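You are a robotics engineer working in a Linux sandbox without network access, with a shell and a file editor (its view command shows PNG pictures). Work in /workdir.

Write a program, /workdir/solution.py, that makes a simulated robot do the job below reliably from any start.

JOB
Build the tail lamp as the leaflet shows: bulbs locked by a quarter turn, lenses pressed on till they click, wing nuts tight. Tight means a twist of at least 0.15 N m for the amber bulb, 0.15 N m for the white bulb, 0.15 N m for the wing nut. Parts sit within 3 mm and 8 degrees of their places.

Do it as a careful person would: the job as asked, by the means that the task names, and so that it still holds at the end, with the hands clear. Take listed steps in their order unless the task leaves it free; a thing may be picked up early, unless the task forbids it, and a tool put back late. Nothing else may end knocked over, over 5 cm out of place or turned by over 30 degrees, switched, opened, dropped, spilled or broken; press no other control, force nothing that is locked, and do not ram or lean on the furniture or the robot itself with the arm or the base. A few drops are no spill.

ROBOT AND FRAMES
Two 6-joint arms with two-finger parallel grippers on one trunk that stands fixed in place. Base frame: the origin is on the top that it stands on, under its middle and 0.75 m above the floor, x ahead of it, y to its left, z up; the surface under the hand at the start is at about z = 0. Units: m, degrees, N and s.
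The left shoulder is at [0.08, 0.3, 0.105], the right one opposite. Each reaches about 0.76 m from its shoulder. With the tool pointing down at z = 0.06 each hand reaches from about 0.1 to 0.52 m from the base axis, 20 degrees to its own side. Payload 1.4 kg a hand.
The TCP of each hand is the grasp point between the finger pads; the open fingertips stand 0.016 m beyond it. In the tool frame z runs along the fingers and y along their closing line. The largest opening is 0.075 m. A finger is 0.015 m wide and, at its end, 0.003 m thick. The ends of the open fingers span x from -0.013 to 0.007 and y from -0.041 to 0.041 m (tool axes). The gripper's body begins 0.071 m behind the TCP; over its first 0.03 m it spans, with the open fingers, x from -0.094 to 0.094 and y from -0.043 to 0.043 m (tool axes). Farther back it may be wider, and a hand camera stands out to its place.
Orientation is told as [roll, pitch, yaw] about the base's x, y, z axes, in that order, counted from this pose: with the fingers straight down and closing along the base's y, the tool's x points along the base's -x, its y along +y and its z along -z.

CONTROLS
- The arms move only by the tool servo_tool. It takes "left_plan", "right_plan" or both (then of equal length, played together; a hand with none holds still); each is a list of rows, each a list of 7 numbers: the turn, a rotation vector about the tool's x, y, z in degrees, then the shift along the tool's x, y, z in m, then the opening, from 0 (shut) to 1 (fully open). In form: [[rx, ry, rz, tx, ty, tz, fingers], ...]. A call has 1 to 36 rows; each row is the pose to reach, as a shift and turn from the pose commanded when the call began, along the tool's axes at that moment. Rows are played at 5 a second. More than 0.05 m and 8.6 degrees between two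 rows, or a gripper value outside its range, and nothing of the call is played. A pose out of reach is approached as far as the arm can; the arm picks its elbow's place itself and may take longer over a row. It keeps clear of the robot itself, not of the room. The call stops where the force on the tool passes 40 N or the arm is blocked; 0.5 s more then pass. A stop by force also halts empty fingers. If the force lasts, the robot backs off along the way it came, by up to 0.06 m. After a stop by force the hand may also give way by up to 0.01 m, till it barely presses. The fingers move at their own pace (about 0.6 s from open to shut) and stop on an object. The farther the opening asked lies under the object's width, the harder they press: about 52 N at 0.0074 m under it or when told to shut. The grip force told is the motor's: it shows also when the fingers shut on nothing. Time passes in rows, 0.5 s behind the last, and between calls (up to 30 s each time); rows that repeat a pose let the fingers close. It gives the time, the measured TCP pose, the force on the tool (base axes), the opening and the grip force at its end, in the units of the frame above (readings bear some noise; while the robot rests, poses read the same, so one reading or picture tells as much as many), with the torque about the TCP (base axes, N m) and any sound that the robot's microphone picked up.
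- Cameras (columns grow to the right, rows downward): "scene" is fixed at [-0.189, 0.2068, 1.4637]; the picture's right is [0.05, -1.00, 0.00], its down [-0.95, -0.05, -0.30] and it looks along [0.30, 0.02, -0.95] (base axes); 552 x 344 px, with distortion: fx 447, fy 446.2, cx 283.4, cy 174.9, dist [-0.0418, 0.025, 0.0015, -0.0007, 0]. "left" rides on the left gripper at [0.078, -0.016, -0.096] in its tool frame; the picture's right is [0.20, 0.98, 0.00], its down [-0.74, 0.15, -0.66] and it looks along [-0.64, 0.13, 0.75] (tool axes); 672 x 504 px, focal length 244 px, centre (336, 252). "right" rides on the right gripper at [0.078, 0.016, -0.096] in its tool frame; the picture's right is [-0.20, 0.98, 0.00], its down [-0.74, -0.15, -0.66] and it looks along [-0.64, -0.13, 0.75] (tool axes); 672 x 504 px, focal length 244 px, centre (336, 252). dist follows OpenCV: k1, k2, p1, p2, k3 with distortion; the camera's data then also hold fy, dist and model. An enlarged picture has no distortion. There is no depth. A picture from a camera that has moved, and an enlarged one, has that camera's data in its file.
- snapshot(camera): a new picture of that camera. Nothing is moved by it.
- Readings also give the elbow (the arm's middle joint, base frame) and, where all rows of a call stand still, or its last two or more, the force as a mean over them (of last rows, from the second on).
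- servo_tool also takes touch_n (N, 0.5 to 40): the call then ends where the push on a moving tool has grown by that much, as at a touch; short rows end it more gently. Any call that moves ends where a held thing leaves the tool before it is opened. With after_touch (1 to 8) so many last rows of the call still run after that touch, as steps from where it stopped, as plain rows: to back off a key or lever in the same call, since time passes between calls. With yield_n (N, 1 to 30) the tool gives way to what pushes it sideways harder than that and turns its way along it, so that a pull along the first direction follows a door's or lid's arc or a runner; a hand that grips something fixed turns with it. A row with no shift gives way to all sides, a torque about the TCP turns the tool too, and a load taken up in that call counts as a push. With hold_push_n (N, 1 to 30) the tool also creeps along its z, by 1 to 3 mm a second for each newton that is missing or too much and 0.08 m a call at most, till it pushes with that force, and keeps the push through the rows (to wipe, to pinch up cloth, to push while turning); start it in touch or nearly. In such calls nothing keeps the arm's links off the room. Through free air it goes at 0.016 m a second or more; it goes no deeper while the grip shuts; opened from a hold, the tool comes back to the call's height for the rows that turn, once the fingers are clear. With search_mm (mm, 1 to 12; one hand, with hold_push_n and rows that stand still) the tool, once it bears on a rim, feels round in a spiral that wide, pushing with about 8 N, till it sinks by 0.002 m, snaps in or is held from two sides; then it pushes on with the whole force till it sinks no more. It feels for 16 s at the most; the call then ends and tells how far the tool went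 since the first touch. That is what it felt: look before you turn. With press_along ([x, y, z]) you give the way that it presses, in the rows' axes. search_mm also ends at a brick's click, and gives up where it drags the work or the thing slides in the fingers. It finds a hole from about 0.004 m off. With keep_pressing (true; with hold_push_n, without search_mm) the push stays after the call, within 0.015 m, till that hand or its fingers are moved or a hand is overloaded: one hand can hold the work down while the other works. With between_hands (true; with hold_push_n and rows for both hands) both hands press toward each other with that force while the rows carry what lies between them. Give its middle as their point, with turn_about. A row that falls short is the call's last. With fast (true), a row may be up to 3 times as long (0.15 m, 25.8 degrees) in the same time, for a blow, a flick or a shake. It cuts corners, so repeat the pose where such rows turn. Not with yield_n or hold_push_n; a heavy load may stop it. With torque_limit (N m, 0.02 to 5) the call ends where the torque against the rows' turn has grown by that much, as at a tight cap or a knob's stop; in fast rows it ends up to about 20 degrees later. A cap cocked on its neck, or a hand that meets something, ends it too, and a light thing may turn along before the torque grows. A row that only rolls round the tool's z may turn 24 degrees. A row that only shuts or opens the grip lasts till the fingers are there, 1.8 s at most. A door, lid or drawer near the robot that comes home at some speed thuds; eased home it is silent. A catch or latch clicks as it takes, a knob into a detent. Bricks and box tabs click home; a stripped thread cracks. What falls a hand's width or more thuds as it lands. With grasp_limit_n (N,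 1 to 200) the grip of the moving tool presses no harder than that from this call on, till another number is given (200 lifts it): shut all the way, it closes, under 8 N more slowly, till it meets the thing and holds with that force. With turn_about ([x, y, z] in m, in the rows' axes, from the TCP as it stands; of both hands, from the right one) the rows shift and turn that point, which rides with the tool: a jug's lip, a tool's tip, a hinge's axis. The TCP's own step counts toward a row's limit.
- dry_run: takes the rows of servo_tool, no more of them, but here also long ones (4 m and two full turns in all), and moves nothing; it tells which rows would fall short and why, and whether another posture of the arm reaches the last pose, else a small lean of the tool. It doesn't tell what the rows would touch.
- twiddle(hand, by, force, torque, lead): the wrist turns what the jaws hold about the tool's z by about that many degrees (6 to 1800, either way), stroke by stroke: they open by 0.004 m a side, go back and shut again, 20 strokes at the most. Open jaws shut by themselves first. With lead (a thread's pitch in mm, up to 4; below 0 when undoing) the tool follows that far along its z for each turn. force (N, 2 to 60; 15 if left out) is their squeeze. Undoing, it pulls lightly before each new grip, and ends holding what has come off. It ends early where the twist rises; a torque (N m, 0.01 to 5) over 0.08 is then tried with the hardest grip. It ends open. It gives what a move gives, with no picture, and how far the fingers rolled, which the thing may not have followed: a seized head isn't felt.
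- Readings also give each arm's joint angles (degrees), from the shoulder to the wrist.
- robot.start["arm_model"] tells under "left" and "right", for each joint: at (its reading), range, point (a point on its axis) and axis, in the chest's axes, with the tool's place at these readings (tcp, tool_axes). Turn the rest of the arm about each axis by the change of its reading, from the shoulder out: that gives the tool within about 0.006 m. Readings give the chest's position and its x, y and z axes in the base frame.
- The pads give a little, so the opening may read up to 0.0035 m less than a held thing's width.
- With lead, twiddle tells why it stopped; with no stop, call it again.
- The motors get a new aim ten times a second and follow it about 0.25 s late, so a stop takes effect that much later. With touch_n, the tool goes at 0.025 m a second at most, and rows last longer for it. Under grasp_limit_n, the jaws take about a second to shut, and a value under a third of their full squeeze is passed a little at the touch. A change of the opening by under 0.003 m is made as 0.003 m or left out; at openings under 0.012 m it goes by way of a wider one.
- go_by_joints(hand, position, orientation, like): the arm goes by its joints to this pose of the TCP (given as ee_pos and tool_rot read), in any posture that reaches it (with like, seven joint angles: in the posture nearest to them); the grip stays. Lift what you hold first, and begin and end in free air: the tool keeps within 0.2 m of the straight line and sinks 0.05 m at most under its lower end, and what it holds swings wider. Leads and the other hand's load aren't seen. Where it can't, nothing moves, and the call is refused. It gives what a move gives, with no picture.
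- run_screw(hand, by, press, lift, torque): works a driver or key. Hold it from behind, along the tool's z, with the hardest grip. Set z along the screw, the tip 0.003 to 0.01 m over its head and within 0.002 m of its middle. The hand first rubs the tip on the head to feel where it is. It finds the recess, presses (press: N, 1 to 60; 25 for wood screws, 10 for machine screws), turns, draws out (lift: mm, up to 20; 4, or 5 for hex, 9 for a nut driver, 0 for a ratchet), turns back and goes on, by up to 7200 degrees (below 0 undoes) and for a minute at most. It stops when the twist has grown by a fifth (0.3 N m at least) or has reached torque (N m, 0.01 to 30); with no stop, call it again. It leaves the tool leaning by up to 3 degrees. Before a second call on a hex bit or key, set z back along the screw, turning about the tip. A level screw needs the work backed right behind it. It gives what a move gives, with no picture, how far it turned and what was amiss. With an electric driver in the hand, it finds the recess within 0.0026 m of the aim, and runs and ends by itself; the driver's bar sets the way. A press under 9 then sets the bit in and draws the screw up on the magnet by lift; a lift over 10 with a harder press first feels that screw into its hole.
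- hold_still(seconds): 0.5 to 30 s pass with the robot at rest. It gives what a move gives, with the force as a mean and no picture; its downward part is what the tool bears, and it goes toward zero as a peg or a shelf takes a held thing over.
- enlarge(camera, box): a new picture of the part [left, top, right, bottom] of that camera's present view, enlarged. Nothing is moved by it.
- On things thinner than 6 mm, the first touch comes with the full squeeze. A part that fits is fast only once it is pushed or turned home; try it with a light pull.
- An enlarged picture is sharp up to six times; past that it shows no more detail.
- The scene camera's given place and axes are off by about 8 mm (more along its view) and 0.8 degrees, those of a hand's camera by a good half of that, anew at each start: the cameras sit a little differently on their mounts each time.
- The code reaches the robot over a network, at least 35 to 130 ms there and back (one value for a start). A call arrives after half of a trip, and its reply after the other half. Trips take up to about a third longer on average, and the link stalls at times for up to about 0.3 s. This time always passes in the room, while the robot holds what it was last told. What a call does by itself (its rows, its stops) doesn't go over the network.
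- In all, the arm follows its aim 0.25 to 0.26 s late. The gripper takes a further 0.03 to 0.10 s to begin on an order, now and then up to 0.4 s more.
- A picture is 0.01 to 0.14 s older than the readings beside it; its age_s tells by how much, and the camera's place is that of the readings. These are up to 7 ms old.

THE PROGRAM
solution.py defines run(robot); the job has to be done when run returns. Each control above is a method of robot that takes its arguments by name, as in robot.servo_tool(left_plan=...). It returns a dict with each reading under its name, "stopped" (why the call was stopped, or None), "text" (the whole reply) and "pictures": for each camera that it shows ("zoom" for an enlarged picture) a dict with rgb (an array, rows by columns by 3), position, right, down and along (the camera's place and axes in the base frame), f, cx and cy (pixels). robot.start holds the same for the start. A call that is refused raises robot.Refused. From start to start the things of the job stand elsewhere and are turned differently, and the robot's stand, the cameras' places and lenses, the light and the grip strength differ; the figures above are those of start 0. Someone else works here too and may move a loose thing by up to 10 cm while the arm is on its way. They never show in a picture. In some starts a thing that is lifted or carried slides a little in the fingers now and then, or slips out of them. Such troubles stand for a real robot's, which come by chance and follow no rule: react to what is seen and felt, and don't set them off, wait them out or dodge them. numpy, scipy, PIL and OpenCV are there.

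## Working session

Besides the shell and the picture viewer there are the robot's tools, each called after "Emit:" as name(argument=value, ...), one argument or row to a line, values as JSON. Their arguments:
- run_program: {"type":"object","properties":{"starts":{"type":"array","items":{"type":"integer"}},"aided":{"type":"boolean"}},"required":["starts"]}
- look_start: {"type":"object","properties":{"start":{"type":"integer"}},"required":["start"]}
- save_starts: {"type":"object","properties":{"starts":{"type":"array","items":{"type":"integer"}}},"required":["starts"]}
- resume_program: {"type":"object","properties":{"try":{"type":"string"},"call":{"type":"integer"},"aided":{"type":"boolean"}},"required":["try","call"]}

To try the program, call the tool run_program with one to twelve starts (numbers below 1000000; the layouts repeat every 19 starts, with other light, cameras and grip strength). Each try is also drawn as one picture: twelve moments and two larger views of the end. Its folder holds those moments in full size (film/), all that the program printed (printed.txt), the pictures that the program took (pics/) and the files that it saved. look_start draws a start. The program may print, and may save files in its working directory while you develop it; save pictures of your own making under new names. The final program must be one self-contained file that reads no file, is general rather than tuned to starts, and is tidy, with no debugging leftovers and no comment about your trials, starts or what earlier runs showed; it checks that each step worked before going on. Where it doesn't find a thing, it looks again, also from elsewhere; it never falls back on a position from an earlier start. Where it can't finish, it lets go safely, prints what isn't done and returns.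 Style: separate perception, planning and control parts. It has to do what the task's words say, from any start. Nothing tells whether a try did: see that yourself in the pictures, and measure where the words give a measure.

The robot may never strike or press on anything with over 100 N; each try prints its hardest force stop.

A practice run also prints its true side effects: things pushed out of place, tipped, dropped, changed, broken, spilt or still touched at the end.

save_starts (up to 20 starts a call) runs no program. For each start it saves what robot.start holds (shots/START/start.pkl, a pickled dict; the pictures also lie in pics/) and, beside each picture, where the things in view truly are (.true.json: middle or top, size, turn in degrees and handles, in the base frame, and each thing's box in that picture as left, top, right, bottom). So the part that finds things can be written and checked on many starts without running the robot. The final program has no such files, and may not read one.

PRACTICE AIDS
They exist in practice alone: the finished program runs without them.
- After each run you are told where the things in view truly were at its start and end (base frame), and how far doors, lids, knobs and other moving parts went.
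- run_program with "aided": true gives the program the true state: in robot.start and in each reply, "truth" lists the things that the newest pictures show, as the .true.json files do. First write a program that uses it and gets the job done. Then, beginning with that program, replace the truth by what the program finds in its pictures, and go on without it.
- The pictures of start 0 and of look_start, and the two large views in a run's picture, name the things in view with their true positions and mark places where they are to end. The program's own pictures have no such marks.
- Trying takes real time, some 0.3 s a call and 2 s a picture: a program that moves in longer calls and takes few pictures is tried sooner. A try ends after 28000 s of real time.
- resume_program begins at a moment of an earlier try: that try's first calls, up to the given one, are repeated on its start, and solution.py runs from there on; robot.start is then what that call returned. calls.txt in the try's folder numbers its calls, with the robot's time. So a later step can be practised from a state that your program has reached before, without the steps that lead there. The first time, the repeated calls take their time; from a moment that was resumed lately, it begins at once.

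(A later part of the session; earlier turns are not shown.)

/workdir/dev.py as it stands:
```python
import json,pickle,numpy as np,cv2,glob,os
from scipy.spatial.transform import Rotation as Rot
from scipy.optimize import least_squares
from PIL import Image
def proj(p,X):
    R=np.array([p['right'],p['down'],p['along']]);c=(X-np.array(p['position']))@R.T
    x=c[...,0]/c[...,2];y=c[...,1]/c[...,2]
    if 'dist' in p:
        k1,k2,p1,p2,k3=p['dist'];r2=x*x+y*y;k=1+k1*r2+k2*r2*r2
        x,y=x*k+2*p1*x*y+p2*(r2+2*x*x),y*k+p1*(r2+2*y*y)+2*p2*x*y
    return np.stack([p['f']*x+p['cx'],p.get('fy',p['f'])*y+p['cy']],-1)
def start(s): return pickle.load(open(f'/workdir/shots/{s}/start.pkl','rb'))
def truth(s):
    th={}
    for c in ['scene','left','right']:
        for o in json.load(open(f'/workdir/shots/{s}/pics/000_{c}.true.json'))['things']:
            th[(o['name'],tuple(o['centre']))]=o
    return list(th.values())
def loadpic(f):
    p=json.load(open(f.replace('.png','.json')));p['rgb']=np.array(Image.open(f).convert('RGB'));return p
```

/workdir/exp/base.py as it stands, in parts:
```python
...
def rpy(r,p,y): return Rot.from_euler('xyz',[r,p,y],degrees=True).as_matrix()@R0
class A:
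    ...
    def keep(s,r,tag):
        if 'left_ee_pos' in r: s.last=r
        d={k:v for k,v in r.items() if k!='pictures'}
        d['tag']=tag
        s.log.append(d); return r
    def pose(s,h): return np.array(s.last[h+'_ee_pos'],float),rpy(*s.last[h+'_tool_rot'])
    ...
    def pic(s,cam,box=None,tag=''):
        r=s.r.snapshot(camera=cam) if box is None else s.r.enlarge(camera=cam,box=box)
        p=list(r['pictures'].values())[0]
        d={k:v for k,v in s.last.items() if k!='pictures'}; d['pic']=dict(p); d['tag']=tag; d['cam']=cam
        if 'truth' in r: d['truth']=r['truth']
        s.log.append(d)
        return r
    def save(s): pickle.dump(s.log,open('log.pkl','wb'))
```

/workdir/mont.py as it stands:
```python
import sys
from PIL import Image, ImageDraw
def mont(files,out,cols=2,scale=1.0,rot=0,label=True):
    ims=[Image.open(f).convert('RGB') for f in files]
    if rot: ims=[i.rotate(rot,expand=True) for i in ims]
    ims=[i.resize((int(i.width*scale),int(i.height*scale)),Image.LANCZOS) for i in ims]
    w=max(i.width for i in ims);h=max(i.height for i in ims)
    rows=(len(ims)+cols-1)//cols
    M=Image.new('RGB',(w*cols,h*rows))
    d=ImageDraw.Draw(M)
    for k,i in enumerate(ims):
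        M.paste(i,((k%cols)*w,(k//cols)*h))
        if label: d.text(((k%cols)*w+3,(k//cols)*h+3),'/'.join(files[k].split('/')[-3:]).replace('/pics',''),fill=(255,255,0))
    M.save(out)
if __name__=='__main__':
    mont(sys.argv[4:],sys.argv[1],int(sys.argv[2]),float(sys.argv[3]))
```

View /workdir/tmp/a.png

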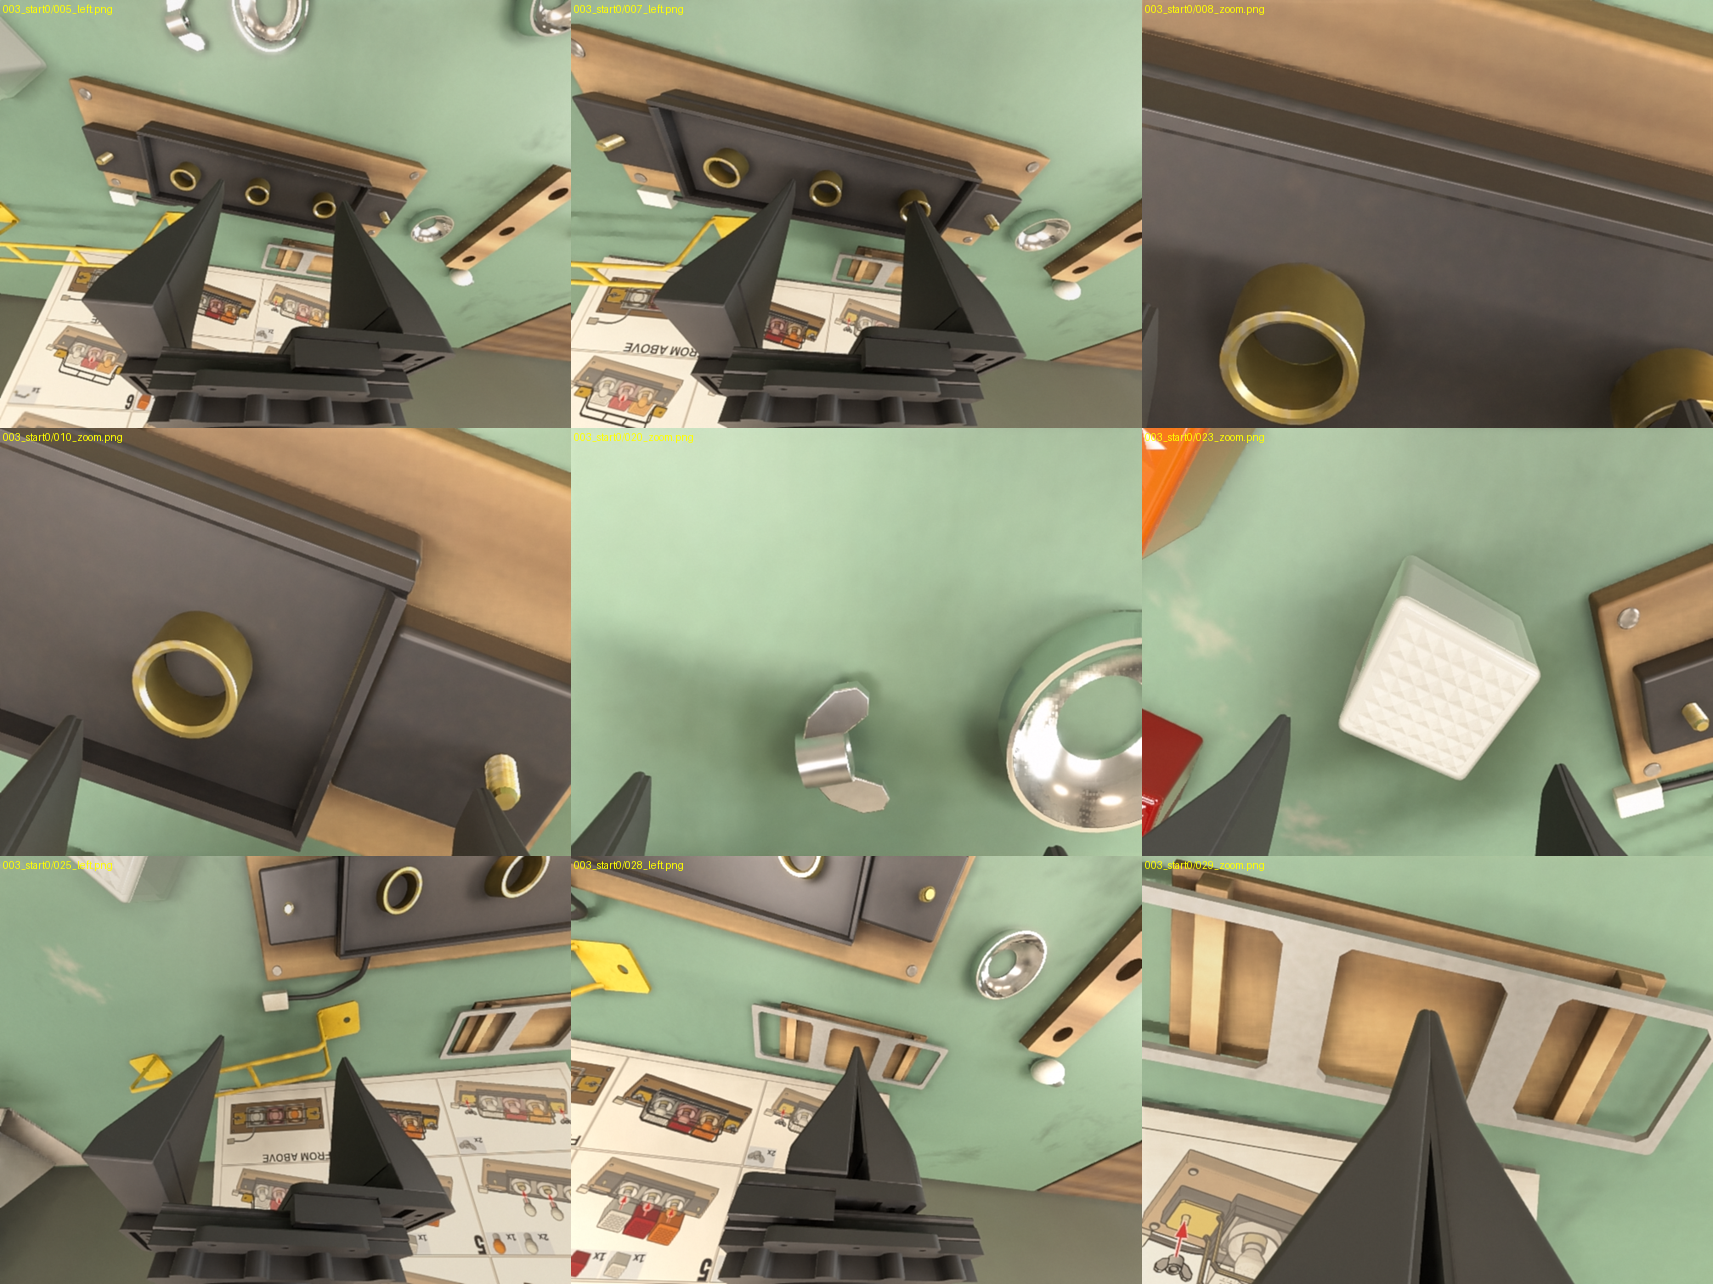

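```bash
cd /workdir; cat > exp/kin.py <<'E'
class Kin:
    def __init__(s,start,h):
        m=start['arm_model'][h]; idx=[0,1,3,4,5,6]
        s.at=np.radians(np.array(m['at'])[idx]); s.lim=np.radians(np.array(m['range'])[idx])
        s.pt=np.array(m['point'])[idx]+[0,0,.105]; ax=np.array(m['axis'])[idx]; s.ax=ax/np.linalg.norm(ax,axis=1)[:,None]
        s.tcp=np.array(m['tcp'])+[0,0,.105]; s.R=Rot.from_matrix(np.array(m['tool_axes']).T).as_matrix()
    def fk(s,q,full=False):
        R=np.eye(3);t=np.zeros(3);P=[];A=[]
        for i in range(6):
            P.append(R@s.pt[i]+t);A.append(R@s.ax[i])
            Ri=cv2.Rodrigues(s.ax[i]*(q[i]-s.at[i]))[0]
            t=R@(s.pt[i]-Ri@s.pt[i])+t;R=R@Ri
        p=R@s.tcp+t
        if full: return p,R@s.R,np.array(P),np.array(A)
        return p,R@s.R
    def ik(s,p,R,q0=None):
        q=s.at.copy() if q0 is None else np.array(q0)
        for it in range(60):
            p1,R1,P,A=s.fk(q,True)
            e=np.r_[p-p1,.2*cv2.Rodrigues(R@R1.T)[0].ravel()]
            if np.linalg.norm(e)<1e-5: return q
            J=np.vstack([np.cross(A,p1-P).T,.2*A.T])
            d=np.linalg.solve(J.T@J+1e-5*np.eye(6),J.T@e); d*=min(1,.4/np.abs(d).max())
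            q=np.clip(q+d,s.lim[:,0],s.lim[:,1])
        return None
def q6(r,h): return np.radians(np.array(r[h+'_joint angles'])[[0,1,3,4,5,6]])
E
python3 - <<'E'
from dev import *
exec(open('exp/base.py').read());exec(open('exp/kin.py').read())
L=pickle.load(open('runs/003_start0/log.pkl','rb'))
K=Kin(L[0],'left')
for r in L:
    if r['tag']=='move':
        p,R=K.fk(q6(r,'left'));print(np.round((p-r['left_ee_pos'])*1e3,1),np.round(Rot.from_matrix(R@rpy(*r['left_tool_rot']).T).as_rotvec(degrees=True),2))
    if 'pic' in r:
        p=np.array(r['left_ee_pos']);R=rpy(*r['left_tool_rot']);c=r['pic']
        print('   cam',np.round(R.T@(c['position']-p),4),np.round(R.T@c['right'],3),np.round(R.T@c['down'],3),np.round(R.T@c['along'],3),c['f'],c['cx'],c['cy'])
for s in (0,1,6):
  for h in ('left','right'):
    d=start(s);K=Kin(d,h)
    p,R,P,A=K.fk(np.radians([0,0,90,90,90,0]),True);print(h,np.round(p,4),np.round(R,4).tolist(),np.round(P,4).tolist(),np.round(A,3).tolist())
    c=d['pictures'][h];p=np.array(d[h+'_ee_pos']);R=rpy(*d[h+'_tool_rot'])
    print('   cam',np.round(R.T@(c['position']-p),4),np.round(R.T@c['right'],3),np.round(R.T@c['down'],3),np.round(R.T@c['along'],3))
E
```

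```text
[ 0.  -0.2  0.2] [0.01 0.   0.  ]
   cam [ 0.0785 -0.0167 -0.0962] [0.201 0.98  0.002] [-0.732  0.151 -0.664] [-0.651  0.132  0.748] 244.1 336.0 252.0
   cam [ 0.0783 -0.0165 -0.0958] [0.199 0.98  0.002] [-0.732  0.15  -0.665] [-0.652  0.131  0.747] 488.2 336.0 504.0
[-0.1 -0.3  0.1] [-0.  -0.  -0.1]
   cam [ 0.0763 -0.0175 -0.0943] [0.203 0.979 0.002] [-0.731  0.153 -0.666] [-0.652  0.134  0.746] 244.1 336.0 252.0
[-0.3  0.3  0.1] [-0. -0.  0.]
   cam [ 0.0779 -0.0173 -0.0958] [0.204 0.979 0.001] [-0.738  0.154 -0.657] [-0.643  0.134  0.754] 244.1 336.0 252.0
   cam [ 0.0779 -0.0173 -0.0959] [0.204 0.979 0.001] [-0.738  0.154 -0.657] [-0.643  0.134  0.754] 1079.2 336.0 539.4
[-0.4 -0.2 -0.2] [-0.03  0.13  0.03]
   cam [ 0.0784 -0.0157 -0.0964] [0.195 0.981 0.007] [-0.741  0.152 -0.654] [-0.643  0.122  0.757] 820.2 336.0 477.1
[0.1 0.3 0.3] [ 0.09 -0.06 -0.04]
   cam [ 0.0784 -0.0164 -0.0959] [0.197 0.98  0.003] [-0.74   0.15  -0.656] [-0.643  0.127  0.755] 820.2 336.0 477.1
[ 0.7 -0.3  0.1] [ 0.02 -0.13 -0.02]
   cam [ 0.0802 -0.0502 -0.0888] [0.18  0.978 0.103] [-0.794  0.206 -0.572] [-0.58   0.021  0.814] 820.2 336.0 544.3
[ 0.1 -0.5 -0.2] [-0.07  0.03 -0.01]
[ 0.  -0.3  0.2] [-0.    0.04  0.  ]
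[-0.1 -0.  -0.1] [ 0.01 -0.07 -0.1 ]
   cam [ 0.0745 -0.0193 -0.093 ] [0.206 0.978 0.016] [-0.721  0.163 -0.673] [-0.661  0.127  0.739] 820.2 336.0 544.3
[ 0.2 -0.2  0. ] [-0.07 -0.03  0.02]
[-0.3  0.3 -0.2] [ 0.12 -0.01  0.  ]
   cam [ 0.0786 -0.016  -0.0966] [ 0.195  0.981 -0.003] [-0.744  0.146 -0.652] [-0.639  0.129  0.758] 546.8 336.0 430.1
[ 0.1  0.4 -0.1] [-0.01  0.02  0.  ]
   cam [ 0.0789 -0.0161 -0.0969] [ 0.205  0.979 -0.002] [-0.745  0.155 -0.648] [-0.634  0.134  0.761] 244.1 336.0 252.0
[-0.2 -0.5  0.1] [-0.06  0.04  0.  ]
   cam [ 0.0784 -0.0164 -0.096 ] [0.202 0.979 0.001] [-0.739  0.153 -0.656] [-0.643  0.132  0.754] 244.1 336.0 252.0
   cam [ 0.0787 -0.0159 -0.096 ] [0.199 0.98  0.001] [-0.739  0.151 -0.656] [-0.643  0.13   0.755] 820.2 336.0 275.5
left [0.281  0.3    0.1888] [[-1.0, -0.0001, 0.0], [-0.0001, 1.0, 0.0], [-0.0, 0.0, -1.0]] [[0.06, 0.3, 0.0641], [0.08, 0.3, 0.105], [0.08, 0.3, 0.369], [0.325, 0.3, 0.429], [0.3645, 0.3, 0.3551], [0.325, 0.3, 0.3197]] [[0.0, 0.0, -1.0], [0.0, 1.0, 0.0], [0.0, 1.0, 0.0], [0.0, 1.0, 0.0], [1.0, -0.0, 0.0], [-0.0, -0.0, 1.0]]
   cam [ 0.0779 -0.0172 -0.096 ] [ 0.203  0.979 -0.   ] [-0.738  0.153 -0.657] [-0.643  0.134  0.754]
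right [ 0.281  -0.3     0.1888] [[-1.0, 0.0, 0.0001], [0.0, 1.0, 0.0], [-0.0001, 0.0, -1.0]] [[0.06, -0.3, 0.0641], [0.08, -0.3, 0.105], [0.0799, -0.3, 0.3691], [0.325, -0.3, 0.4291], [0.3644, -0.3, 0.355], [0.325, -0.3001, 0.3198]] [[0.0, 0.0, 1.0], [-0.0, 1.0, 0.0], [-0.0, 1.0, -0.0], [-0.0, 1.0, 0.0], [-1.0, -0.0, -0.0], [0.0, 0.0, -1.0]]
   cam [ 0.0783  0.0152 -0.0954] [-0.202  0.979  0.001] [-0.739 -0.152 -0.657] [-0.643 -0.133  0.754]
left [0.281  0.3    0.1888] [[-1.0, -0.0001, 0.0], [-0.0001, 1.0, 0.0], [-0.0, 0.0, -1.0]] [[0.06, 0.3, 0.0641], [0.08, 0.3, 0.105], [0.08, 0.3, 0.369], [0.325, 0.2999, 0.4291], [0.3644, 0.3, 0.355], [0.325, 0.3, 0.3198]] [[0.0, 0.0, -1.0], [0.0, 1.0, 0.0], [0.0, 1.0, 0.0], [0.0, 1.0, 0.0], [1.0, -0.0, -0.0], [-0.0, -0.0, 1.0]]
   cam [ 0.0771 -0.0155 -0.0962] [0.203 0.979 0.   ] [-0.74   0.153 -0.655] [-0.642  0.133  0.755]
right [ 0.281  -0.3     0.1888] [[-1.0, 0.0, 0.0001], [0.0, 1.0, -0.0], [-0.0001, -0.0, -1.0]] [[0.06, -0.3, 0.0641], [0.08, -0.3, 0.105], [0.08, -0.3, 0.369], [0.3249, -0.2999, 0.4291], [0.3645, -0.2999, 0.355], [0.325, -0.3, 0.3197]] [[0.0, 0.0, 1.0], [-0.0, 1.0, 0.0], [-0.0, 1.0, 0.0], [-0.0, 1.0, 0.0], [-1.0, -0.0, -0.0], [0.0, -0.0, -1.0]]
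   cam [ 0.0768  0.0164 -0.0951] [-0.203  0.979 -0.   ] [-0.74  -0.154 -0.655] [-0.641 -0.132  0.756]
left [0.281  0.3    0.1887] [[-1.0, -0.0, -0.0001], [-0.0, 1.0, 0.0001], [0.0001, 0.0001, -1.0]] [[0.06, 0.3, 0.0641], [0.08, 0.3, 0.105], [0.08, 0.2999, 0.3691], [0.325, 0.2999, 0.429], [0.3645, 0.3, 0.355], [0.325, 0.3, 0.3197]] [[0.0, 0.0, -1.0], [-0.0, 1.0, 0.0], [-0.0, 1.0, -0.0], [-0.0, 1.0, -0.0], [1.0, -0.0, -0.0], [0.0, -0.0, 1.0]]
   cam [ 0.0791 -0.0171 -0.0963] [0.202 0.979 0.   ] [-0.738  0.153 -0.658] [-0.644  0.133  0.753]
right [ 0.281  -0.2999  0.1888] [[-1.0, -0.0001, 0.0], [-0.0001, 1.0, -0.0], [-0.0, -0.0, -1.0]] [[0.06, -0.3, 0.0641], [0.08, -0.3, 0.105], [0.08, -0.3, 0.3691], [0.3249, -0.3, 0.429], [0.3644, -0.2999, 0.3551], [0.3249, -0.3, 0.3197]] [[0.0, 0.0, 1.0], [-0.0, 1.0, 0.0], [-0.0, 1.0, -0.0], [-0.0, 1.0, -0.0], [-1.0, -0.0, -0.0], [0.0, -0.0, -1.0]]
   cam [ 0.0791  0.0154 -0.0954] [-0.203  0.979 -0.   ] [-0.738 -0.153 -0.657] [-0.643 -0.133  0.754]
```

```bash
cd /workdir; cat >> exp/kin.py <<'E'
class B(A):
    """tracks the commanded pose"""
    def __init__(s,robot):
        A.__init__(s,robot); s.K={h:Kin(robot.start,h) for h in ('left','right')} if 'arm_model' in robot.start else None
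        s.cmd={}; s.qc={}
    def home(s,h,p,e):
        r=s.keep(s.r.go_by_joints(hand=h,position=list(p),orientation=list(e)),'gbj')
        s.cmd[h]=(np.array(p,float),rpy(*e)); s.qc[h]=s.K[h].ik(*s.cmd[h],q6(r,h)); s.log[-1]['qc']=dict(s.qc); s.log[-1]['h']=h
        return r
    def goq(s,h,q,op=None,hold=2,step=.04,**kw):
        K=s.K[h];p0,Ra=s.cmd[h];q0=s.qc[h]
        if op is not None: s.open[h]=op
        for n in range(1,34):
            P=[K.fk(q0+(q-q0)*k/n) for k in range(n+1)]
            if all(np.linalg.norm(P[k][0]-P[k+1][0])<step and np.degrees(np.linalg.norm(cv2.Rodrigues(P[k][1].T@P[k+1][1])[0]))<8 for k in range(n)): break
        rows=[list(map(float,np.r_[Rot.from_matrix(Ra.T@R).as_rotvec(degrees=True),Ra.T@(p-p0),s.open[h]])) for p,R in P[1:]]
        rows+=[rows[-1]]*hold
        r=s.keep(s.r.servo_tool(**{h+'_plan':rows},**kw),'move')
        s.cmd[h]=P[-1];s.qc[h]=np.array(q); s.log[-1]['qc']=dict(s.qc); s.log[-1]['h']=h
        if r['stopped']:
            print(r['stopped']); s.cmd[h]=s.pose(h); s.qc[h]=q6(r,h)
        return r
MOUNT={'left':(np.array([.0783,-.0163,-.096]),np.array([[.202,.979,0],[-.739,.153,-.656],[-.643,.133,.754]]).T),
       'right':(np.array([.0783,.0163,-.096]),np.array([[-.202,.979,0],[-.739,-.153,-.656],[-.643,-.133,.754]]).T)}
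E
cat > exp/e2.py <<'E'
def run(robot):
    a=B(robot); rng=np.random.default_rng(1)
    seal=[o for o in robot.start['truth'] if o['name']=='lens seal'][0]['centre']
    H=np.array([seal[0]-.125,seal[1]-.095,.04])
    for h in ('left','right'):
        sg=1 if h=='left' else -1
        a.home(h,[.33,.3*sg,.15],[0,0,0])
    for h in ('left','right'):
        sg=1 if h=='left' else -1
        K=a.K[h]; n=0; tries=0
        while n<22 and tries<6000:
            tries+=1
            p=np.array([rng.uniform(.17,.40),H[1]+rng.uniform(-.2,.2),rng.uniform(.11,.17)])
            R=rpy(rng.uniform(-25,25),rng.uniform(-25,25),rng.uniform(-150,150))
            c=p+R@MOUNT[h][0]; Rc=R@MOUNT[h][1]
            v=(H-c)@Rc
            if v[2]<.05 or abs(v[0]/v[2])>.7 or not -.7<v[1]/v[2]<-.05: continue
            body=[p+R@[x,y,z] for x in(-.1,.1) for y in(-.07,.07) for z in (-.07,-.15)]
            if max(b[0] for b in body)>.49 or min(b[0] for b in body)<.1 or min(b[1]*sg for b in body)<-.17: continue
            q=K.ik(p,R,a.qc[h])
            if q is None or np.any(q<K.lim[:,0]+.05) or np.any(q>K.lim[:,1]-.05): continue
            path=[K.fk(a.qc[h]+(q-a.qc[h])*t)[0] for t in np.linspace(0,1,12)]
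            if min(x[2] for x in path)<.105 or max(x[0] for x in path)>.42: continue
            r=a.goq(h,q)
            r2=a.keep(robot.hold_still(seconds=.5),'hold')
            print(h,'lag',np.round(np.degrees(q-q6(r,h)),1),'creep',np.round(np.degrees(q6(r2,h)-q6(r,h)),1),'mm',np.round((a.pose(h)[0]-p)*1e3,1))
            a.pic(h); n+=1
        a.goq(h,K.ik(np.array([.3,.35*sg,.15]),rpy(0,0,0)))
    a.pic('scene')
    a.save()
E
cat exp/base.py exp/kin.py exp/e2.py > solution.py
```

```text
(no output)
```

Emit:
run_program(
  starts=[1,4,17],
  aided=true,
)

```text
start 1: the program ran to its end; ended at 195 s after 137 calls; force stops 0; side effects: none; picture: runs/004_start1/film.png
truly, at the start (base frame, m): lens seal middle [0.455, 0.095, 0.014], turned -90.0 degrees; reflector middle [0.107, -0.056, 0.007], turned -63.0 degrees; reflector middle [0.322, 0.381, 0.007], turned -118.0 degrees; reflector middle [0.207, 0.032, 0.007], turned 110.0 degrees; wire guard middle [0.421, -0.21, 0.032], turned -101.0 degrees; amber bulb middle [0.274, 0.275, 0.027], turned -90.0 degrees; white bulb middle [0.221, 0.199, 0.011], turned -161.0 degrees; white bulb middle [0.494, 0.259, 0.011], turned 89.0 degrees; amber lens middle [0.162, -0.299, 0.026], turned 66.0 degrees; red lens middle [0.433, -0.43, 0.026], turned 43.0 degrees; white lens middle [0.314, -0.313, 0.026], turned 123.0 degrees; wing nut middle [0.219, -0.086, 0.007], turned -176.0 degrees; wing nut middle [0.067, -0.141, 0.007], turned -7.0 degrees; slider block middle [0.42, -0.545, 0.009], turned -90.0 degrees; slider block middle [0.36, -0.545, 0.009], turned -90.0 degrees; tail lamp leaflet middle [0.599, -0.089, 0.133], turned -90.0 degrees
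truly, at the end (base frame, m): lens seal middle [0.455, 0.095, 0.014], turned -90.0 degrees; reflector middle [0.107, -0.056, 0.007], turned -63.0 degrees; reflector middle [0.322, 0.381, 0.007], turned -118.0 degrees; reflector middle [0.207, 0.032, 0.007], turned 110.0 degrees; wire guard middle [0.421, -0.21, 0.032], turned -101.0 degrees; amber bulb middle [0.274, 0.275, 0.027], turned -90.0 degrees; white bulb middle [0.494, 0.259, 0.011], turned 89.0 degrees; amber lens middle [0.162, -0.299, 0.026], turned 66.0 degrees; red lens middle [0.433, -0.43, 0.026], turned 43.0 degrees; white lens middle [0.314, -0.313, 0.026], turned 123.0 degrees; wing nut middle [0.219, -0.086, 0.007], turned -176.0 degrees; wing nut middle [0.067, -0.141, 0.007], turned -7.0 degrees; cross pin middle [0.281, -0.545, 0.015], turned -90.0 degrees; slider block middle [0.36, -0.545, 0.009], turned -90.0 degrees; slider block middle [0.42, -0.545, 0.009], turned -90.0 degrees; rubber boot middle [0.28, -0.65, 0.025], turned -90.0 degrees
p [ 0.1  0.   0.  -0.1  0.1 -0.1] mm [-2.7 -0.8 -6. ]
left lag [-0.3  1.3 -1.5  0.9 -0.7 -1.1] creep [ 0.   0.  -0.2  0.   0.  -0.2] mm [-1.8  1.4  2.7]
left lag [-0.7 -1.1  0.4 -0.7  0.4  0.7] creep [ 0.   0.   0.  -0.1  0.   0.1] mm [-3.  -4.2 -5.5]
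left lag [-0.5 -0.4  0.8  0.7 -1.   0.6] creep [0.  0.  0.  0.  0.  0.1] mm [ 4.9 -2.1 -0.8]
right lag [ 0.4 -0.5  0.1 -0.9 -1.   1.3] creep [ 0.   0.   0.  -0.1  0.   0.1] mm [ 0.5 -5.2 -3.7]
right lag [ 0.1  1.2 -1.4  0.6  0.6 -1.3] creep [ 0.   0.   0.   0.   0.  -0.1] mm [-4.  -2.9 -0.3]
right lag [ 0.5  0.8  0.3 -0.8  0.9  0.9] creep [ 0.   0.   0.  -0.1  0.   0. ] mm [-1.2 -3.2  4.8]
right lag [ 0.3 -0.7 -0.2 -0.4 -0.7 -1.2] creep [ 0.   0.   0.   0.   0.  -0.4] mm [ 2.1 -4.  -5.4]
right lag [-0.1 -1.4  1.1 -0.7 -0.9  1.1] creep [0.  0.  0.1 0.  0.  0.1] mm [ 2.7 -1.3 -4.2]
right lag [ 0.3  1.  -1.1  0.5  0.8 -0.6] creep [ 0.   0.  -0.1  0.   0.1  0. ] mm [-2.3 -1.3  0.6]
right lag [ 0.2 -0.8  0.3 -0.6 -0.7 -1.2] creep [ 0.  -0.1  0.  -0.1  0.  -0.1] mm [ 1.4 -2.6 -2.1]
right lag [-0.5 -1.1  1.  -0.9 -0.6  0.9] creep [0.  0.  0.  0.  0.  0.1] mm [1.  0.8 0.9]
right lag [-0.3  0.5 -1.1 -0.5 -0.9  1. ] creep [0.  0.  0.  0.  0.  0.1] mm [-4.4 -6.  -3.6]
right lag [ 0.2  1.1 -1.3  0.9  0.7  0.9] creep [0.  0.  0.  0.  0.  0.1] mm [-2.9 -1.   0.9]
right lag [ 0.2 -1.1 -0.4 -0.5  0.6 -1.2] creep [ 0.1  0.   0.   0.   0.1 -0.1] mm [-2.3 -1.1 -6.2]
right lag [ 0.   1.  -1.2 -1.2  0.5 -1.1] creep [ 0.   0.   0.   0.   0.  -0.1] mm [-9.  -5.5 -2.4]
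right lag [-0.   1.4 -0.   1.1  0.9  0.8] creep [0.  0.  0.  0.  0.1 0.1] mm [-0.6  4.7  6.6]
right lag [-0.1 -0.8  0.5  0.5 -1.1 -1.2] creep [ 0.   0.   0.   0.  -0.1 -0.2] mm [ 4.9 -0.2 -1.2]
right lag [-0.1  0.6 -1.2  0.7 -0.4  1.3] creep [ 0.   0.  -0.1  0.   0.   0.1] mm [-1.5 -2.4 -2.9]
right lag [ 0.4  1.1 -0.8  0.6  0.6  1.5] creep [0.  0.1 0.  0.1 0.1 0.1] mm [-1.3 -2.2  2.5]
right lag [-0.1 -1.3  1.3 -1.  -1.2 -0.9] creep [0.1 0.  0.  0.  0.  0. ] mm [ 3.3 -0.1 -2.1]
right lag [ 0.3 -1.1  1.3 -1.1  1.1 -1.1] creep [ 0.   0.   0.   0.   0.1 -0.1] mm [-0.4  2.4 -1. ]
right lag [ 0.4  1.4 -1.6  0.8 -0.6 -0.9] creep [ 0.   0.3 -0.2  0.3  0.   0. ] mm [-0.6 -5.6 -0.1]
right lag [-0.3  1.1 -0.7  0.2  1.   1.1] creep [-0.1  0.   0.   0.   0.   0.1] mm [-4.1  0.1  3.3]
right lag [-0.2 -0.3  0.3 -0.9 -0.8 -0.7] creep [ 0.   0.   0.   0.  -0.1 -0.1] mm [-1.5 -2.3 -0.5]
right lag [ 0.1 -1.1  0.8  0.5  0.7 -1.4] creep [ 0.   0.   0.   0.   0.  -0.1] mm [ 1.3  5.  -1.8]

start 4: the program ran to its end; ended at 189 s after 137 calls; force stops 0; side effects: none; picture: runs/004_start4/film.png
truly, at the start (base frame, m): lens seal middle [0.455, 0.195, 0.014], turned -90.0 degrees; reflector middle [0.376, 0.28, 0.007], turned 146.0 degrees; reflector middle [0.111, 0.023, 0.007], turned 127.0 degrees; reflector middle [0.169, 0.102, 0.007], turned 70.0 degrees; wire guard middle [0.445, -0.063, 0.032], turned -96.0 degrees; amber bulb middle [0.193, 0.227, 0.011], turned 152.0 degrees; white bulb middle [0.33, 0.375, 0.027], turned -90.0 degrees; white bulb middle [0.441, 0.396, 0.011], turned 93.0 degrees; amber lens middle [0.231, -0.156, 0.026], turned 92.0 degrees; red lens middle [0.44, -0.288, 0.026], turned -5.0 degrees; white lens middle [0.342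, -0.177, 0.026], turned -115.0 degrees; wing nut middle [0.226, -0.054, 0.007], turned -28.0 degrees; wing nut middle [0.153, -0.153, 0.007], turned -46.0 degrees; slider block middle [0.42, -0.445, 0.009], turned -90.0 degrees; slider block middle [0.36, -0.445, 0.009], turned -90.0 degrees; cross pin middle [0.281, -0.445, 0.015], turned -90.0 degrees
truly, at the end (base frame, m): lens seal middle [0.455, 0.195, 0.014], turned -90.0 degrees; reflector middle [0.376, 0.28, 0.007], turned 146.0 degrees; reflector middle [0.111, 0.023, 0.007], turned 127.0 degrees; reflector middle [0.169, 0.102, 0.007], turned 70.0 degrees; wire guard middle [0.445, -0.063, 0.032], turned -96.0 degrees; amber bulb middle [0.193, 0.227, 0.011], turned 152.0 degrees; white bulb middle [0.33, 0.375, 0.027], turned -90.0 degrees; white bulb middle [0.441, 0.396, 0.011], turned 93.0 degrees; amber lens middle [0.231, -0.156, 0.026], turned 92.0 degrees; red lens middle [0.44, -0.288, 0.026], turned -5.0 degrees; white lens middle [0.342, -0.177, 0.026], turned -115.0 degrees; wing nut middle [0.226, -0.054, 0.007], turned -28.0 degrees; wing nut middle [0.153, -0.153, 0.007], turned -46.0 degrees; cross pin middle [0.281, -0.445, 0.015], turned -90.0 degrees; slider block middle [0.36, -0.445, 0.009], turned -90.0 degrees; slider block middle [0.42, -0.445, 0.009], turned -90.0 degrees
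 0.1 0.1] mm [-3.2 -2.1  1.9]
left lag [ 0.6 -0.7 -1.5 -0.7  0.8 -0.5] creep [ 0.   0.   0.   0.   0.  -0.1] mm [ -4.4   6.8 -13.2]
left lag [-0.8  1.2 -1.4  0.8 -0.7 -0.9] creep [-0.1  0.   0.   0.1  0.  -0.2] mm [-3.5  1.   0.2]
left lag [-0.8 -1.3 -0.3 -0.8  0.3  0.5] creep [0.  0.  0.  0.  0.  0.1] mm [-4.7 -4.2 -9.1]
right lag [ 0.3  1.4 -1.7 -0.5 -1.2  0.9] creep [ 0.   0.   0.  -0.1  0.   0.1] mm [-3.4 -9.1  0.7]
right lag [ 0.3 -1.2  0.8 -0.9  0.9 -0.9] creep [ 0.   0.   0.   0.   0.  -0.1] mm [-1.   1.2 -3.6]
right lag [-0.5  1.3 -2.   1.3  1.1  0.8] creep [0.  0.  0.  0.1 0.1 0. ] mm [-5.2  1.  -1.5]
right lag [-0.3 -1.6  1.3 -1.3 -1.2  1. ] creep [ 0.   0.   0.  -0.1 -0.1  0. ] mm [ 1.4 -0.5 -5.1]
right lag [ 0.4  1.6 -1.9  0.4  0.8  0.7] creep [ 0.   0.  -0.1  0.   0.   0.1] mm [-3.9 -5.4  1.8]
right lag [-0.4  1.  -0.8  0.6  0.7 -0.9] creep [ 0.   0.1  0.   0.   0.  -0.1] mm [-4.5  2.7  3.5]
right lag [ 0.6 -1.4  0.7  0.8  1.  -0.9] creep [ 0.   0.   0.   0.   0.  -0.1] mm [ 4.1  5.1 -5.5]
right lag [ 0.6 -1.4  1.1 -1.   0.4  1. ] creep [0.  0.  0.  0.  0.1 0.3] mm [ 3.  -0.  -2.6]
right lag [-0.4  0.7 -0.2  0.3 -1.   0.9] creep [ 0.   0.   0.   0.2 -0.1  0.1] mm [-0.3 -0.   4.1]
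right lag [ 0.4 -0.5 -1.   1.   0.6  0.7] creep [ 0.  -0.1  0.   0.   0.   0.1] mm [ 1.  -0.3 -6.7]
right lag [-0.5  1.1 -0.8 -1.2  0.8 -0.8] creep [ 0.   0.   0.   0.   0.  -0.2] mm [-10.7  -2.3   0.7]
right lag [-0.5 -1.2  0.8  0.7 -0.9 -0.8] creep [ 0.   0.   0.   0.  -0.1 -0.1] mm [ 3.4  5.2 -3.8]
right lag [-0.6  0.9  0.1  0.5 -1.2  0.8] creep [ 0.   0.   0.   0.  -0.1  0.2] mm [1.  0.7 4.2]
right lag [ 0.3 -1.5  1.1 -0.9 -1.2  0.9] creep [0.1 0.  0.  0.  0.  0.4] mm [ 4.9 -1.6 -6.3]
right lag [ 0.5  0.1 -1.4  0.9  1.1 -1. ] creep [0.  0.  0.  0.  0.1 0. ] mm [-1.6 -1.3 -7.2]
right lag [ 0.5  0.9 -0.7  0.5 -0.9 -0.9] creep [ 0.1  0.   0.   0.   0.  -0.1] mm [ 3.2 -4.   2.6]
right lag [-0.5  0.9 -0.7  0.4 -0.9  1. ] creep [ 0.   0.  -0.1  0.   0.   0.2] mm [-0.9 -0.9  3.7]
right lag [ 0.4 -1.4  0.8  0.3  0.9 -0.8] creep [ 0.   0.   0.   0.   0.  -0.1] mm [ 1.8  3.3 -6.2]
right lag [-0.5  0.8 -0.6 -0.3 -1.2  0.7] creep [ 0.   0.  -0.1  0.   0.   0.1] mm [-1.9 -2.9  2.5]
right lag [ 0.5 -1.7  1.1 -1.1  1.   0.6] creep [ 0.2 -0.1  0.3 -0.3  0.2  0. ] mm [ 0.3  0.3 -7.4]
right lag [-0.8 -1.3  1.2 -0.9 -1.4  0.5] creep [-0.1  0.   0.  -0.1  0.   0. ] mm [ 0.2  1.4 -3.2]
right lag [-0.3  1.2 -1.1  0.4 -0.8 -0.6] creep [ 0.   0.  -0.2  0.   0.  -0.1] mm [-2.  -1.9  4. ]

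start 17: the program ran to its end; ended at 197 s after 137 calls; force stops 0; side effects: none; picture: runs/004_start17/film.png
truly, at the start (base frame, m): lens seal middle [0.455, 0.095, 0.014], turned -90.0 degrees; reflector middle [0.127, -0.094, 0.007], turned -162.0 degrees; reflector middle [0.479, 0.256, 0.007], turned -113.0 degrees; reflector middle [0.141, -0.012, 0.007], turned 15.0 degrees; wire guard middle [0.435, -0.196, 0.032], turned -86.0 degrees; amber bulb middle [0.243, 0.372, 0.011], turned 152.0 degrees; white bulb middle [0.322, 0.373, 0.011], turned 46.0 degrees; white bulb middle [0.398, 0.233, 0.011], turned -179.0 degrees; amber lens middle [0.305, -0.319, 0.026], turned -134.0 degrees; red lens middle [0.317, -0.466, 0.026], turned -62.0 degrees; white lens middle [0.194, -0.177, 0.026], turned -82.0 degrees; wing nut middle [0.254, -0.049, 0.009], turned -77.0 degrees; wing nut middle [0.209, -0.054, 0.007], turned 27.0 degrees; slider block middle [0.42, -0.545, 0.009], turned -90.0 degrees; slider block middle [0.36, -0.545, 0.009], turned -90.0 degrees; cross pin middle [0.281, -0.545, 0.015], turned -90.0 degrees
truly, at the end (base frame, m): lens seal middle [0.455, 0.095, 0.014], turned -90.0 degrees; reflector middle [0.127, -0.094, 0.007], turned -162.0 degrees; reflector middle [0.479, 0.256, 0.007], turned -113.0 degrees; reflector middle [0.141, -0.012, 0.007], turned 15.0 degrees; wire guard middle [0.435, -0.196, 0.032], turned -86.0 degrees; amber bulb middle [0.243, 0.372, 0.011], turned 152.0 degrees; white bulb middle [0.322, 0.373, 0.011], turned 46.0 degrees; white bulb middle [0.398, 0.233, 0.011], turned -179.0 degrees; amber lens middle [0.305, -0.319, 0.026], turned -134.0 degrees; red lens middle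 [0.317, -0.466, 0.026], turned -62.0 degrees; white lens middle [0.194, -0.177, 0.026], turned -82.0 degrees; wing nut middle [0.254, -0.049, 0.009], turned -77.0 degrees; wing nut middle [0.209, -0.054, 0.007], turned 27.0 degrees; cross pin middle [0.281, -0.545, 0.015], turned -90.0 degrees; slider block middle [0.36, -0.545, 0.009], turned -90.0 degrees; slider block middle [0.42, -0.545, 0.009], turned -90.0 degrees
.9  0.9 -0.9] creep [ 0.   0.   0.   0.   0.1 -0.1] mm [-0.9 -2.  -4.8]
left lag [-0.4  1.1 -0.6  0.3 -0.9 -0.7] creep [ 0.   0.   0.   0.1 -0.1 -0.1] mm [-1.8  1.1  3.7]
left lag [-0.5 -1.5  0.9 -0.7  0.8  0.7] creep [0.  0.  0.1 0.  0.  0.1] mm [-1.9 -4.6 -5.2]
left lag [-0.6 -1.   1.   0.6 -1.2  0.5] creep [ 0.   0.   0.   0.  -0.1  0. ] mm [ 5.8 -2.6 -3.4]
right lag [ 0.1 -1.   0.8 -0.9 -1.2  0.7] creep [0.  0.  0.  0.  0.  0.2] mm [ 2.1 -3.  -3.1]
right lag [ 0.3  1.1 -1.3  0.8  0.8 -1.1] creep [ 0.   0.   0.   0.   0.  -0.1] mm [-2.6 -2.2 -0.3]
right lag [ 0.3  0.7  0.4 -0.6  0.9  0.8] creep [0.1 0.  0.  0.  0.  0.1] mm [-1.4 -1.6  5.6]
right lag [ 0.4 -0.7 -0.1 -0.5 -0.9 -0.8] creep [ 0.   0.   0.   0.  -0.1 -0.2] mm [ 2.9 -4.5 -4.6]
right lag [-0.4 -1.5  1.  -0.8 -1.1  0.8] creep [ 0.   0.   0.   0.  -0.1  0. ] mm [ 1.8 -0.1 -5. ]
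right lag [ 0.5  0.8 -0.9  0.5  1.1 -0.6] creep [0. 0. 0. 0. 0. 0.] mm [-1.9 -0.5 -0.3]
right lag [ 0.2 -1.1  0.9 -0.9 -1.1 -1.1] creep [ 0.1  0.   0.   0.   0.  -0.1] mm [ 3.1 -2.8 -0.8]
right lag [-0.5 -0.6  0.9 -0.9 -0.8  0.8] creep [0.  0.  0.  0.  0.  0.1] mm [ 1.  -0.   2.2]
right lag [-0.5  0.8 -1.3 -0.6 -1.2  0.8] creep [0.  0.  0.  0.  0.  0.1] mm [-5.4 -6.2 -3.3]
right lag [ 0.1  1.  -1.2  0.6  0.7  0.9] creep [0.  0.  0.  0.  0.  0.1] mm [-3.9 -1.2  0.6]
right lag [ 0.4 -1.1 -0.4 -0.6  0.8 -0.7] creep [ 0.   0.   0.  -0.1  0.  -0.1] mm [-2.5 -1.7 -6.6]
right lag [ 0.2  1.1 -1.4 -0.6  0.7 -1. ] creep [ 0.   0.1 -0.1  0.   0.  -0.2] mm [-6.9 -5.  -2.5]
right lag [0.3 1.  0.9 0.6 1.1 0.9] creep [0.  0.  0.  0.1 0.1 0. ] mm [0.9 5.5 8.3]
right lag [-0.3 -0.8  0.6  1.  -1.1 -0.7] creep [ 0.   0.   0.   0.  -0.1 -0.2] mm [ 6.2  2.3 -1. ]
right lag [-0.6  1.  -1.3  0.7 -0.5  0.9] creep [0.  0.1 0.  0.1 0.  0.1] mm [-3.8 -0.7 -1.8]
right lag [ 0.2  1.3 -1.4  1.   0.8  0.7] creep [ 0.   0.1 -0.1  0.4  0.1  0.1] mm [-3.3 -1.9  1.7]
right lag [-0.3 -1.   1.  -0.9 -1.2 -0.5] creep [-0.1  0.   0.1 -0.1 -0.1 -0.1] mm [ 1.9 -0.2 -2.3]
right lag [ 0.5 -1.1  1.2 -1.   1.2 -0.8] creep [ 0.   0.   0.1  0.   0.1 -0.1] mm [ 0.   1.5 -1.7]
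right lag [ 0.5  0.8 -1.   0.5 -0.8 -0.7] creep [ 0.   0.   0.   0.  -0.1 -0.1] mm [ 1.4 -5.2  0. ]
right lag [-0.3  1.2 -1.1  0.6  1.1  0.8] creep [ 0.   0.1 -0.1  0.   0.2  0.1] mm [-4.2  0.7  2. ]
right lag [-0.6 -1.3  1.  -0.7 -1.1 -1. ] creep [ 0.   0.   0.  -0.1  0.  -0.1] mm [ 0.5  1.8 -2.4]
right lag [ 0.6 -1.1  0.9  0.4  1.3 -0.5] creep [ 0.   0.   0.   0.   0.  -0.1] mm [ 2.2  4.6 -2.6]
```

```bash
cd /workdir
python3 -c "import cv2,scipy,numpy;print(cv2.__version__,scipy.__version__,numpy.__version__)"; pip list 2>/dev/null | head -30; free -g; python3 mont.py tmp/a.png 4 0.6 $(ls runs/004_start1/pics/*_left.png | sed -n 2,9p) $(ls runs/004_start1/pics/*_right.png | sed -n 2,5p)
```

```text
4.12.0 1.16.1 2.3.5
               total        used        free      shared  buff/cache   available
Mem:               3           0           3           0           0           3
Swap:              0           0           0
```

View /workdir/tmp/a.png

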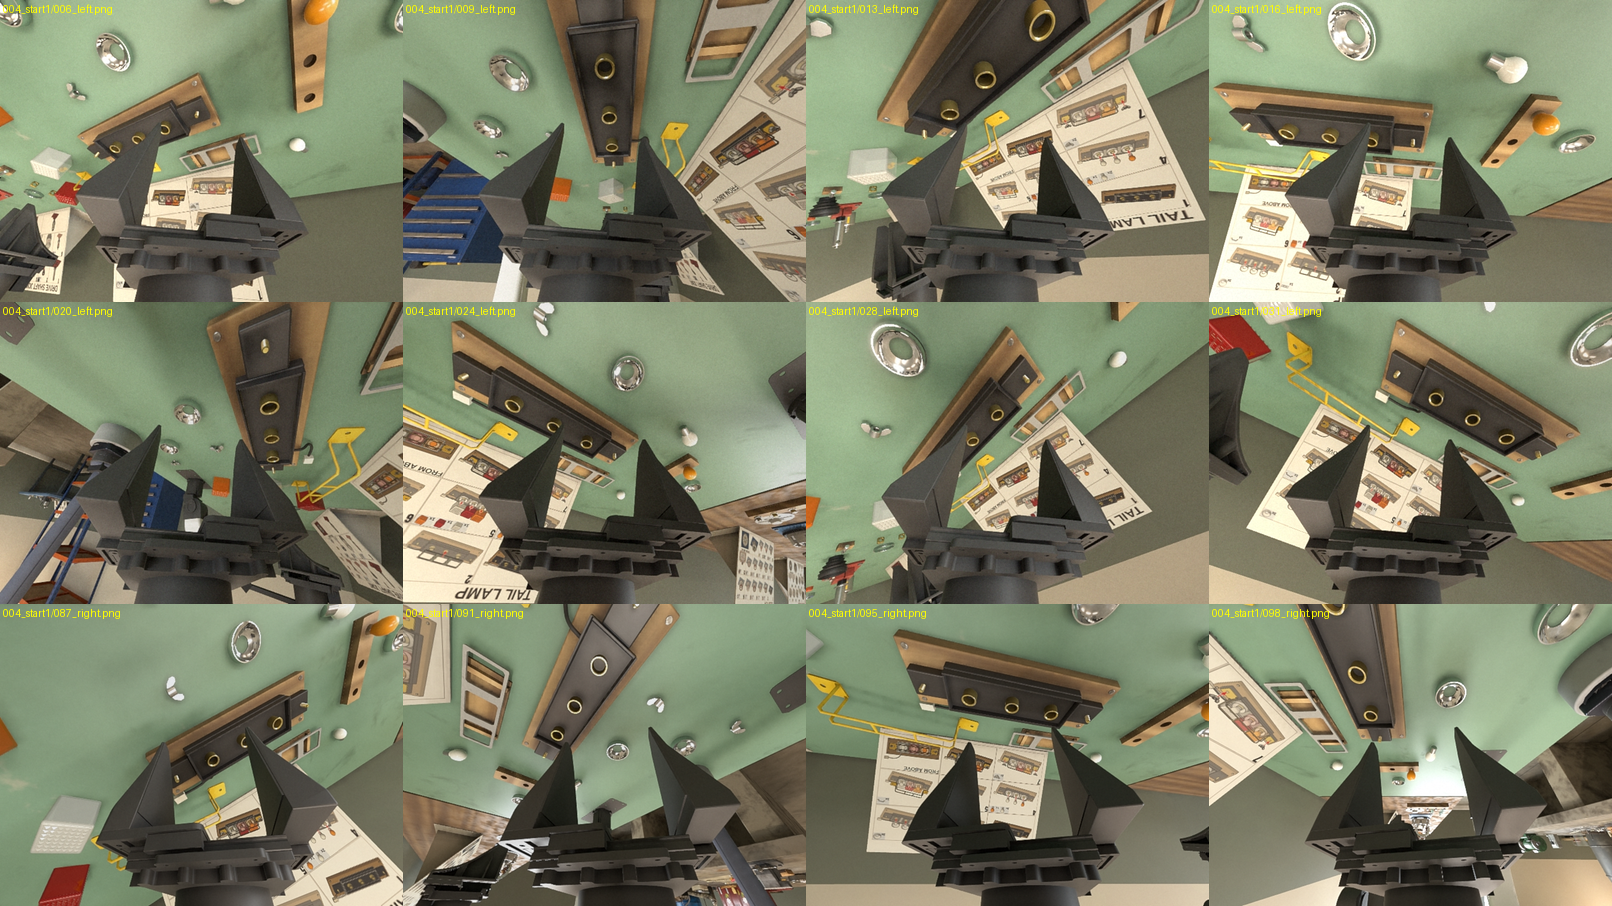

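```bash
cd /workdir; cat > an1.py <<'E'
from dev import *
import sys
exec(open('exp/base.py').read());exec(open('exp/kin.py').read())
def shape(o):
    n=o['name'];c=np.array(o['centre']);a=np.radians(o['yaw']);Rz=np.array([[np.cos(a),-np.sin(a),0],[np.sin(a),np.cos(a),0],[0,0,1]])
    t=np.linspace(0,2*np.pi,40)
    if n=='reflector':
        P=np.vstack([np.c_[.023*np.cos(t),.023*np.sin(t),0*t+.007],np.c_[.018*np.cos(t),.018*np.sin(t),0*t-.007]])
    elif n.endswith(' lens') or n=='lens seal':
        s=np.array(o['size'])/2;r=.003
        P=np.vstack([np.c_[np.sign(np.cos(t))*(s[0]-r)+r*np.cos(t),np.sign(np.sin(t))*(s[1]-r)+r*np.sin(t),0*t+z] for z in(-s[2],s[2])])
    elif n=='slider block':
        s=np.array(o['size'])/2;P=np.array([[x,y,z] for x in(-1,1) for y in(-1,1) for z in (-1,1)])*s
    else: return None
    return P@Rz.T+c
def campose(d,fit=True):
    p=d['pic'];Rc=np.array([p['right'],p['down'],p['along']]).T;c=np.array(p['position'])
    obs=[(shape(o),np.array(o['box'],float)) for o in d['truth'] if 'box' in o and shape(o) is not None]
    def res(x):
        R=Rot.from_rotvec(x[:3]).as_matrix()@Rc;out=[]
        for P,b in obs:
            v=(P-c-x[3:])@R
            if v[:,2].min()<.02: out+=[0]*4;continue
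            uv=v[:,:2]/v[:,2:]*p['f']+[p['cx'],p['cy']]
            e=np.r_[uv.min(0),uv.max(0)]-b
            e[(b<=1)|(b>=[671,503,671,503])]=0
            out+=list(e)
        return np.r_[out,x[:3]/.1,x[3:]/.02]
    r=least_squares(res,np.zeros(6),loss='soft_l1',f_scale=2);r=least_squares(res,r.x,loss='cauchy',f_scale=1)
    return r,len(obs),Rot.from_rotvec(r.x[:3]).as_matrix()@Rc,c+r.x[3:]
if __name__=='__main__':
  L=pickle.load(open('runs/004_start1/log.pkl','rb'))
  k=0
  for d in L:
    if 'pic' in d and d['cam']!='scene':
        r,n,R,c=campose(d);k+=1
        if k%4==0:print(d['cam'],n,np.round(np.degrees(r.x[:3]),1),np.round(r.x[3:]*1e3,1),np.round(r.fun[:-6],1).tolist()[:16])
  print([o for o in L[0]['truth'] if 'leaf' in o['name']])
E
python3 an1.py
```

```text
left 0 [0. 0. 0.] [0. 0. 0.] []
left 0 [0. 0. 0.] [0. 0. 0.] []
left 0 [0. 0. 0.] [0. 0. 0.] []
left 0 [0. 0. 0.] [0. 0. 0.] []
left 0 [0. 0. 0.] [0. 0. 0.] []
right 0 [0. 0. 0.] [0. 0. 0.] []
right 0 [0. 0. 0.] [0. 0. 0.] []
right 0 [0. 0. 0.] [0. 0. 0.] []
right 0 [0. 0. 0.] [0. 0. 0.] []
right 0 [0. 0. 0.] [0. 0. 0.] []
right 0 [0. 0. 0.] [0. 0. 0.] []
[{'name': 'tail lamp leaflet', 'centre': [0.599, -0.089, 0.133], 'size': [0.42, 0.193, 0.265], 'yaw': -90.0, 'tilt': 0, 'foot_top_z': [0.0, 0.265]}]
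```

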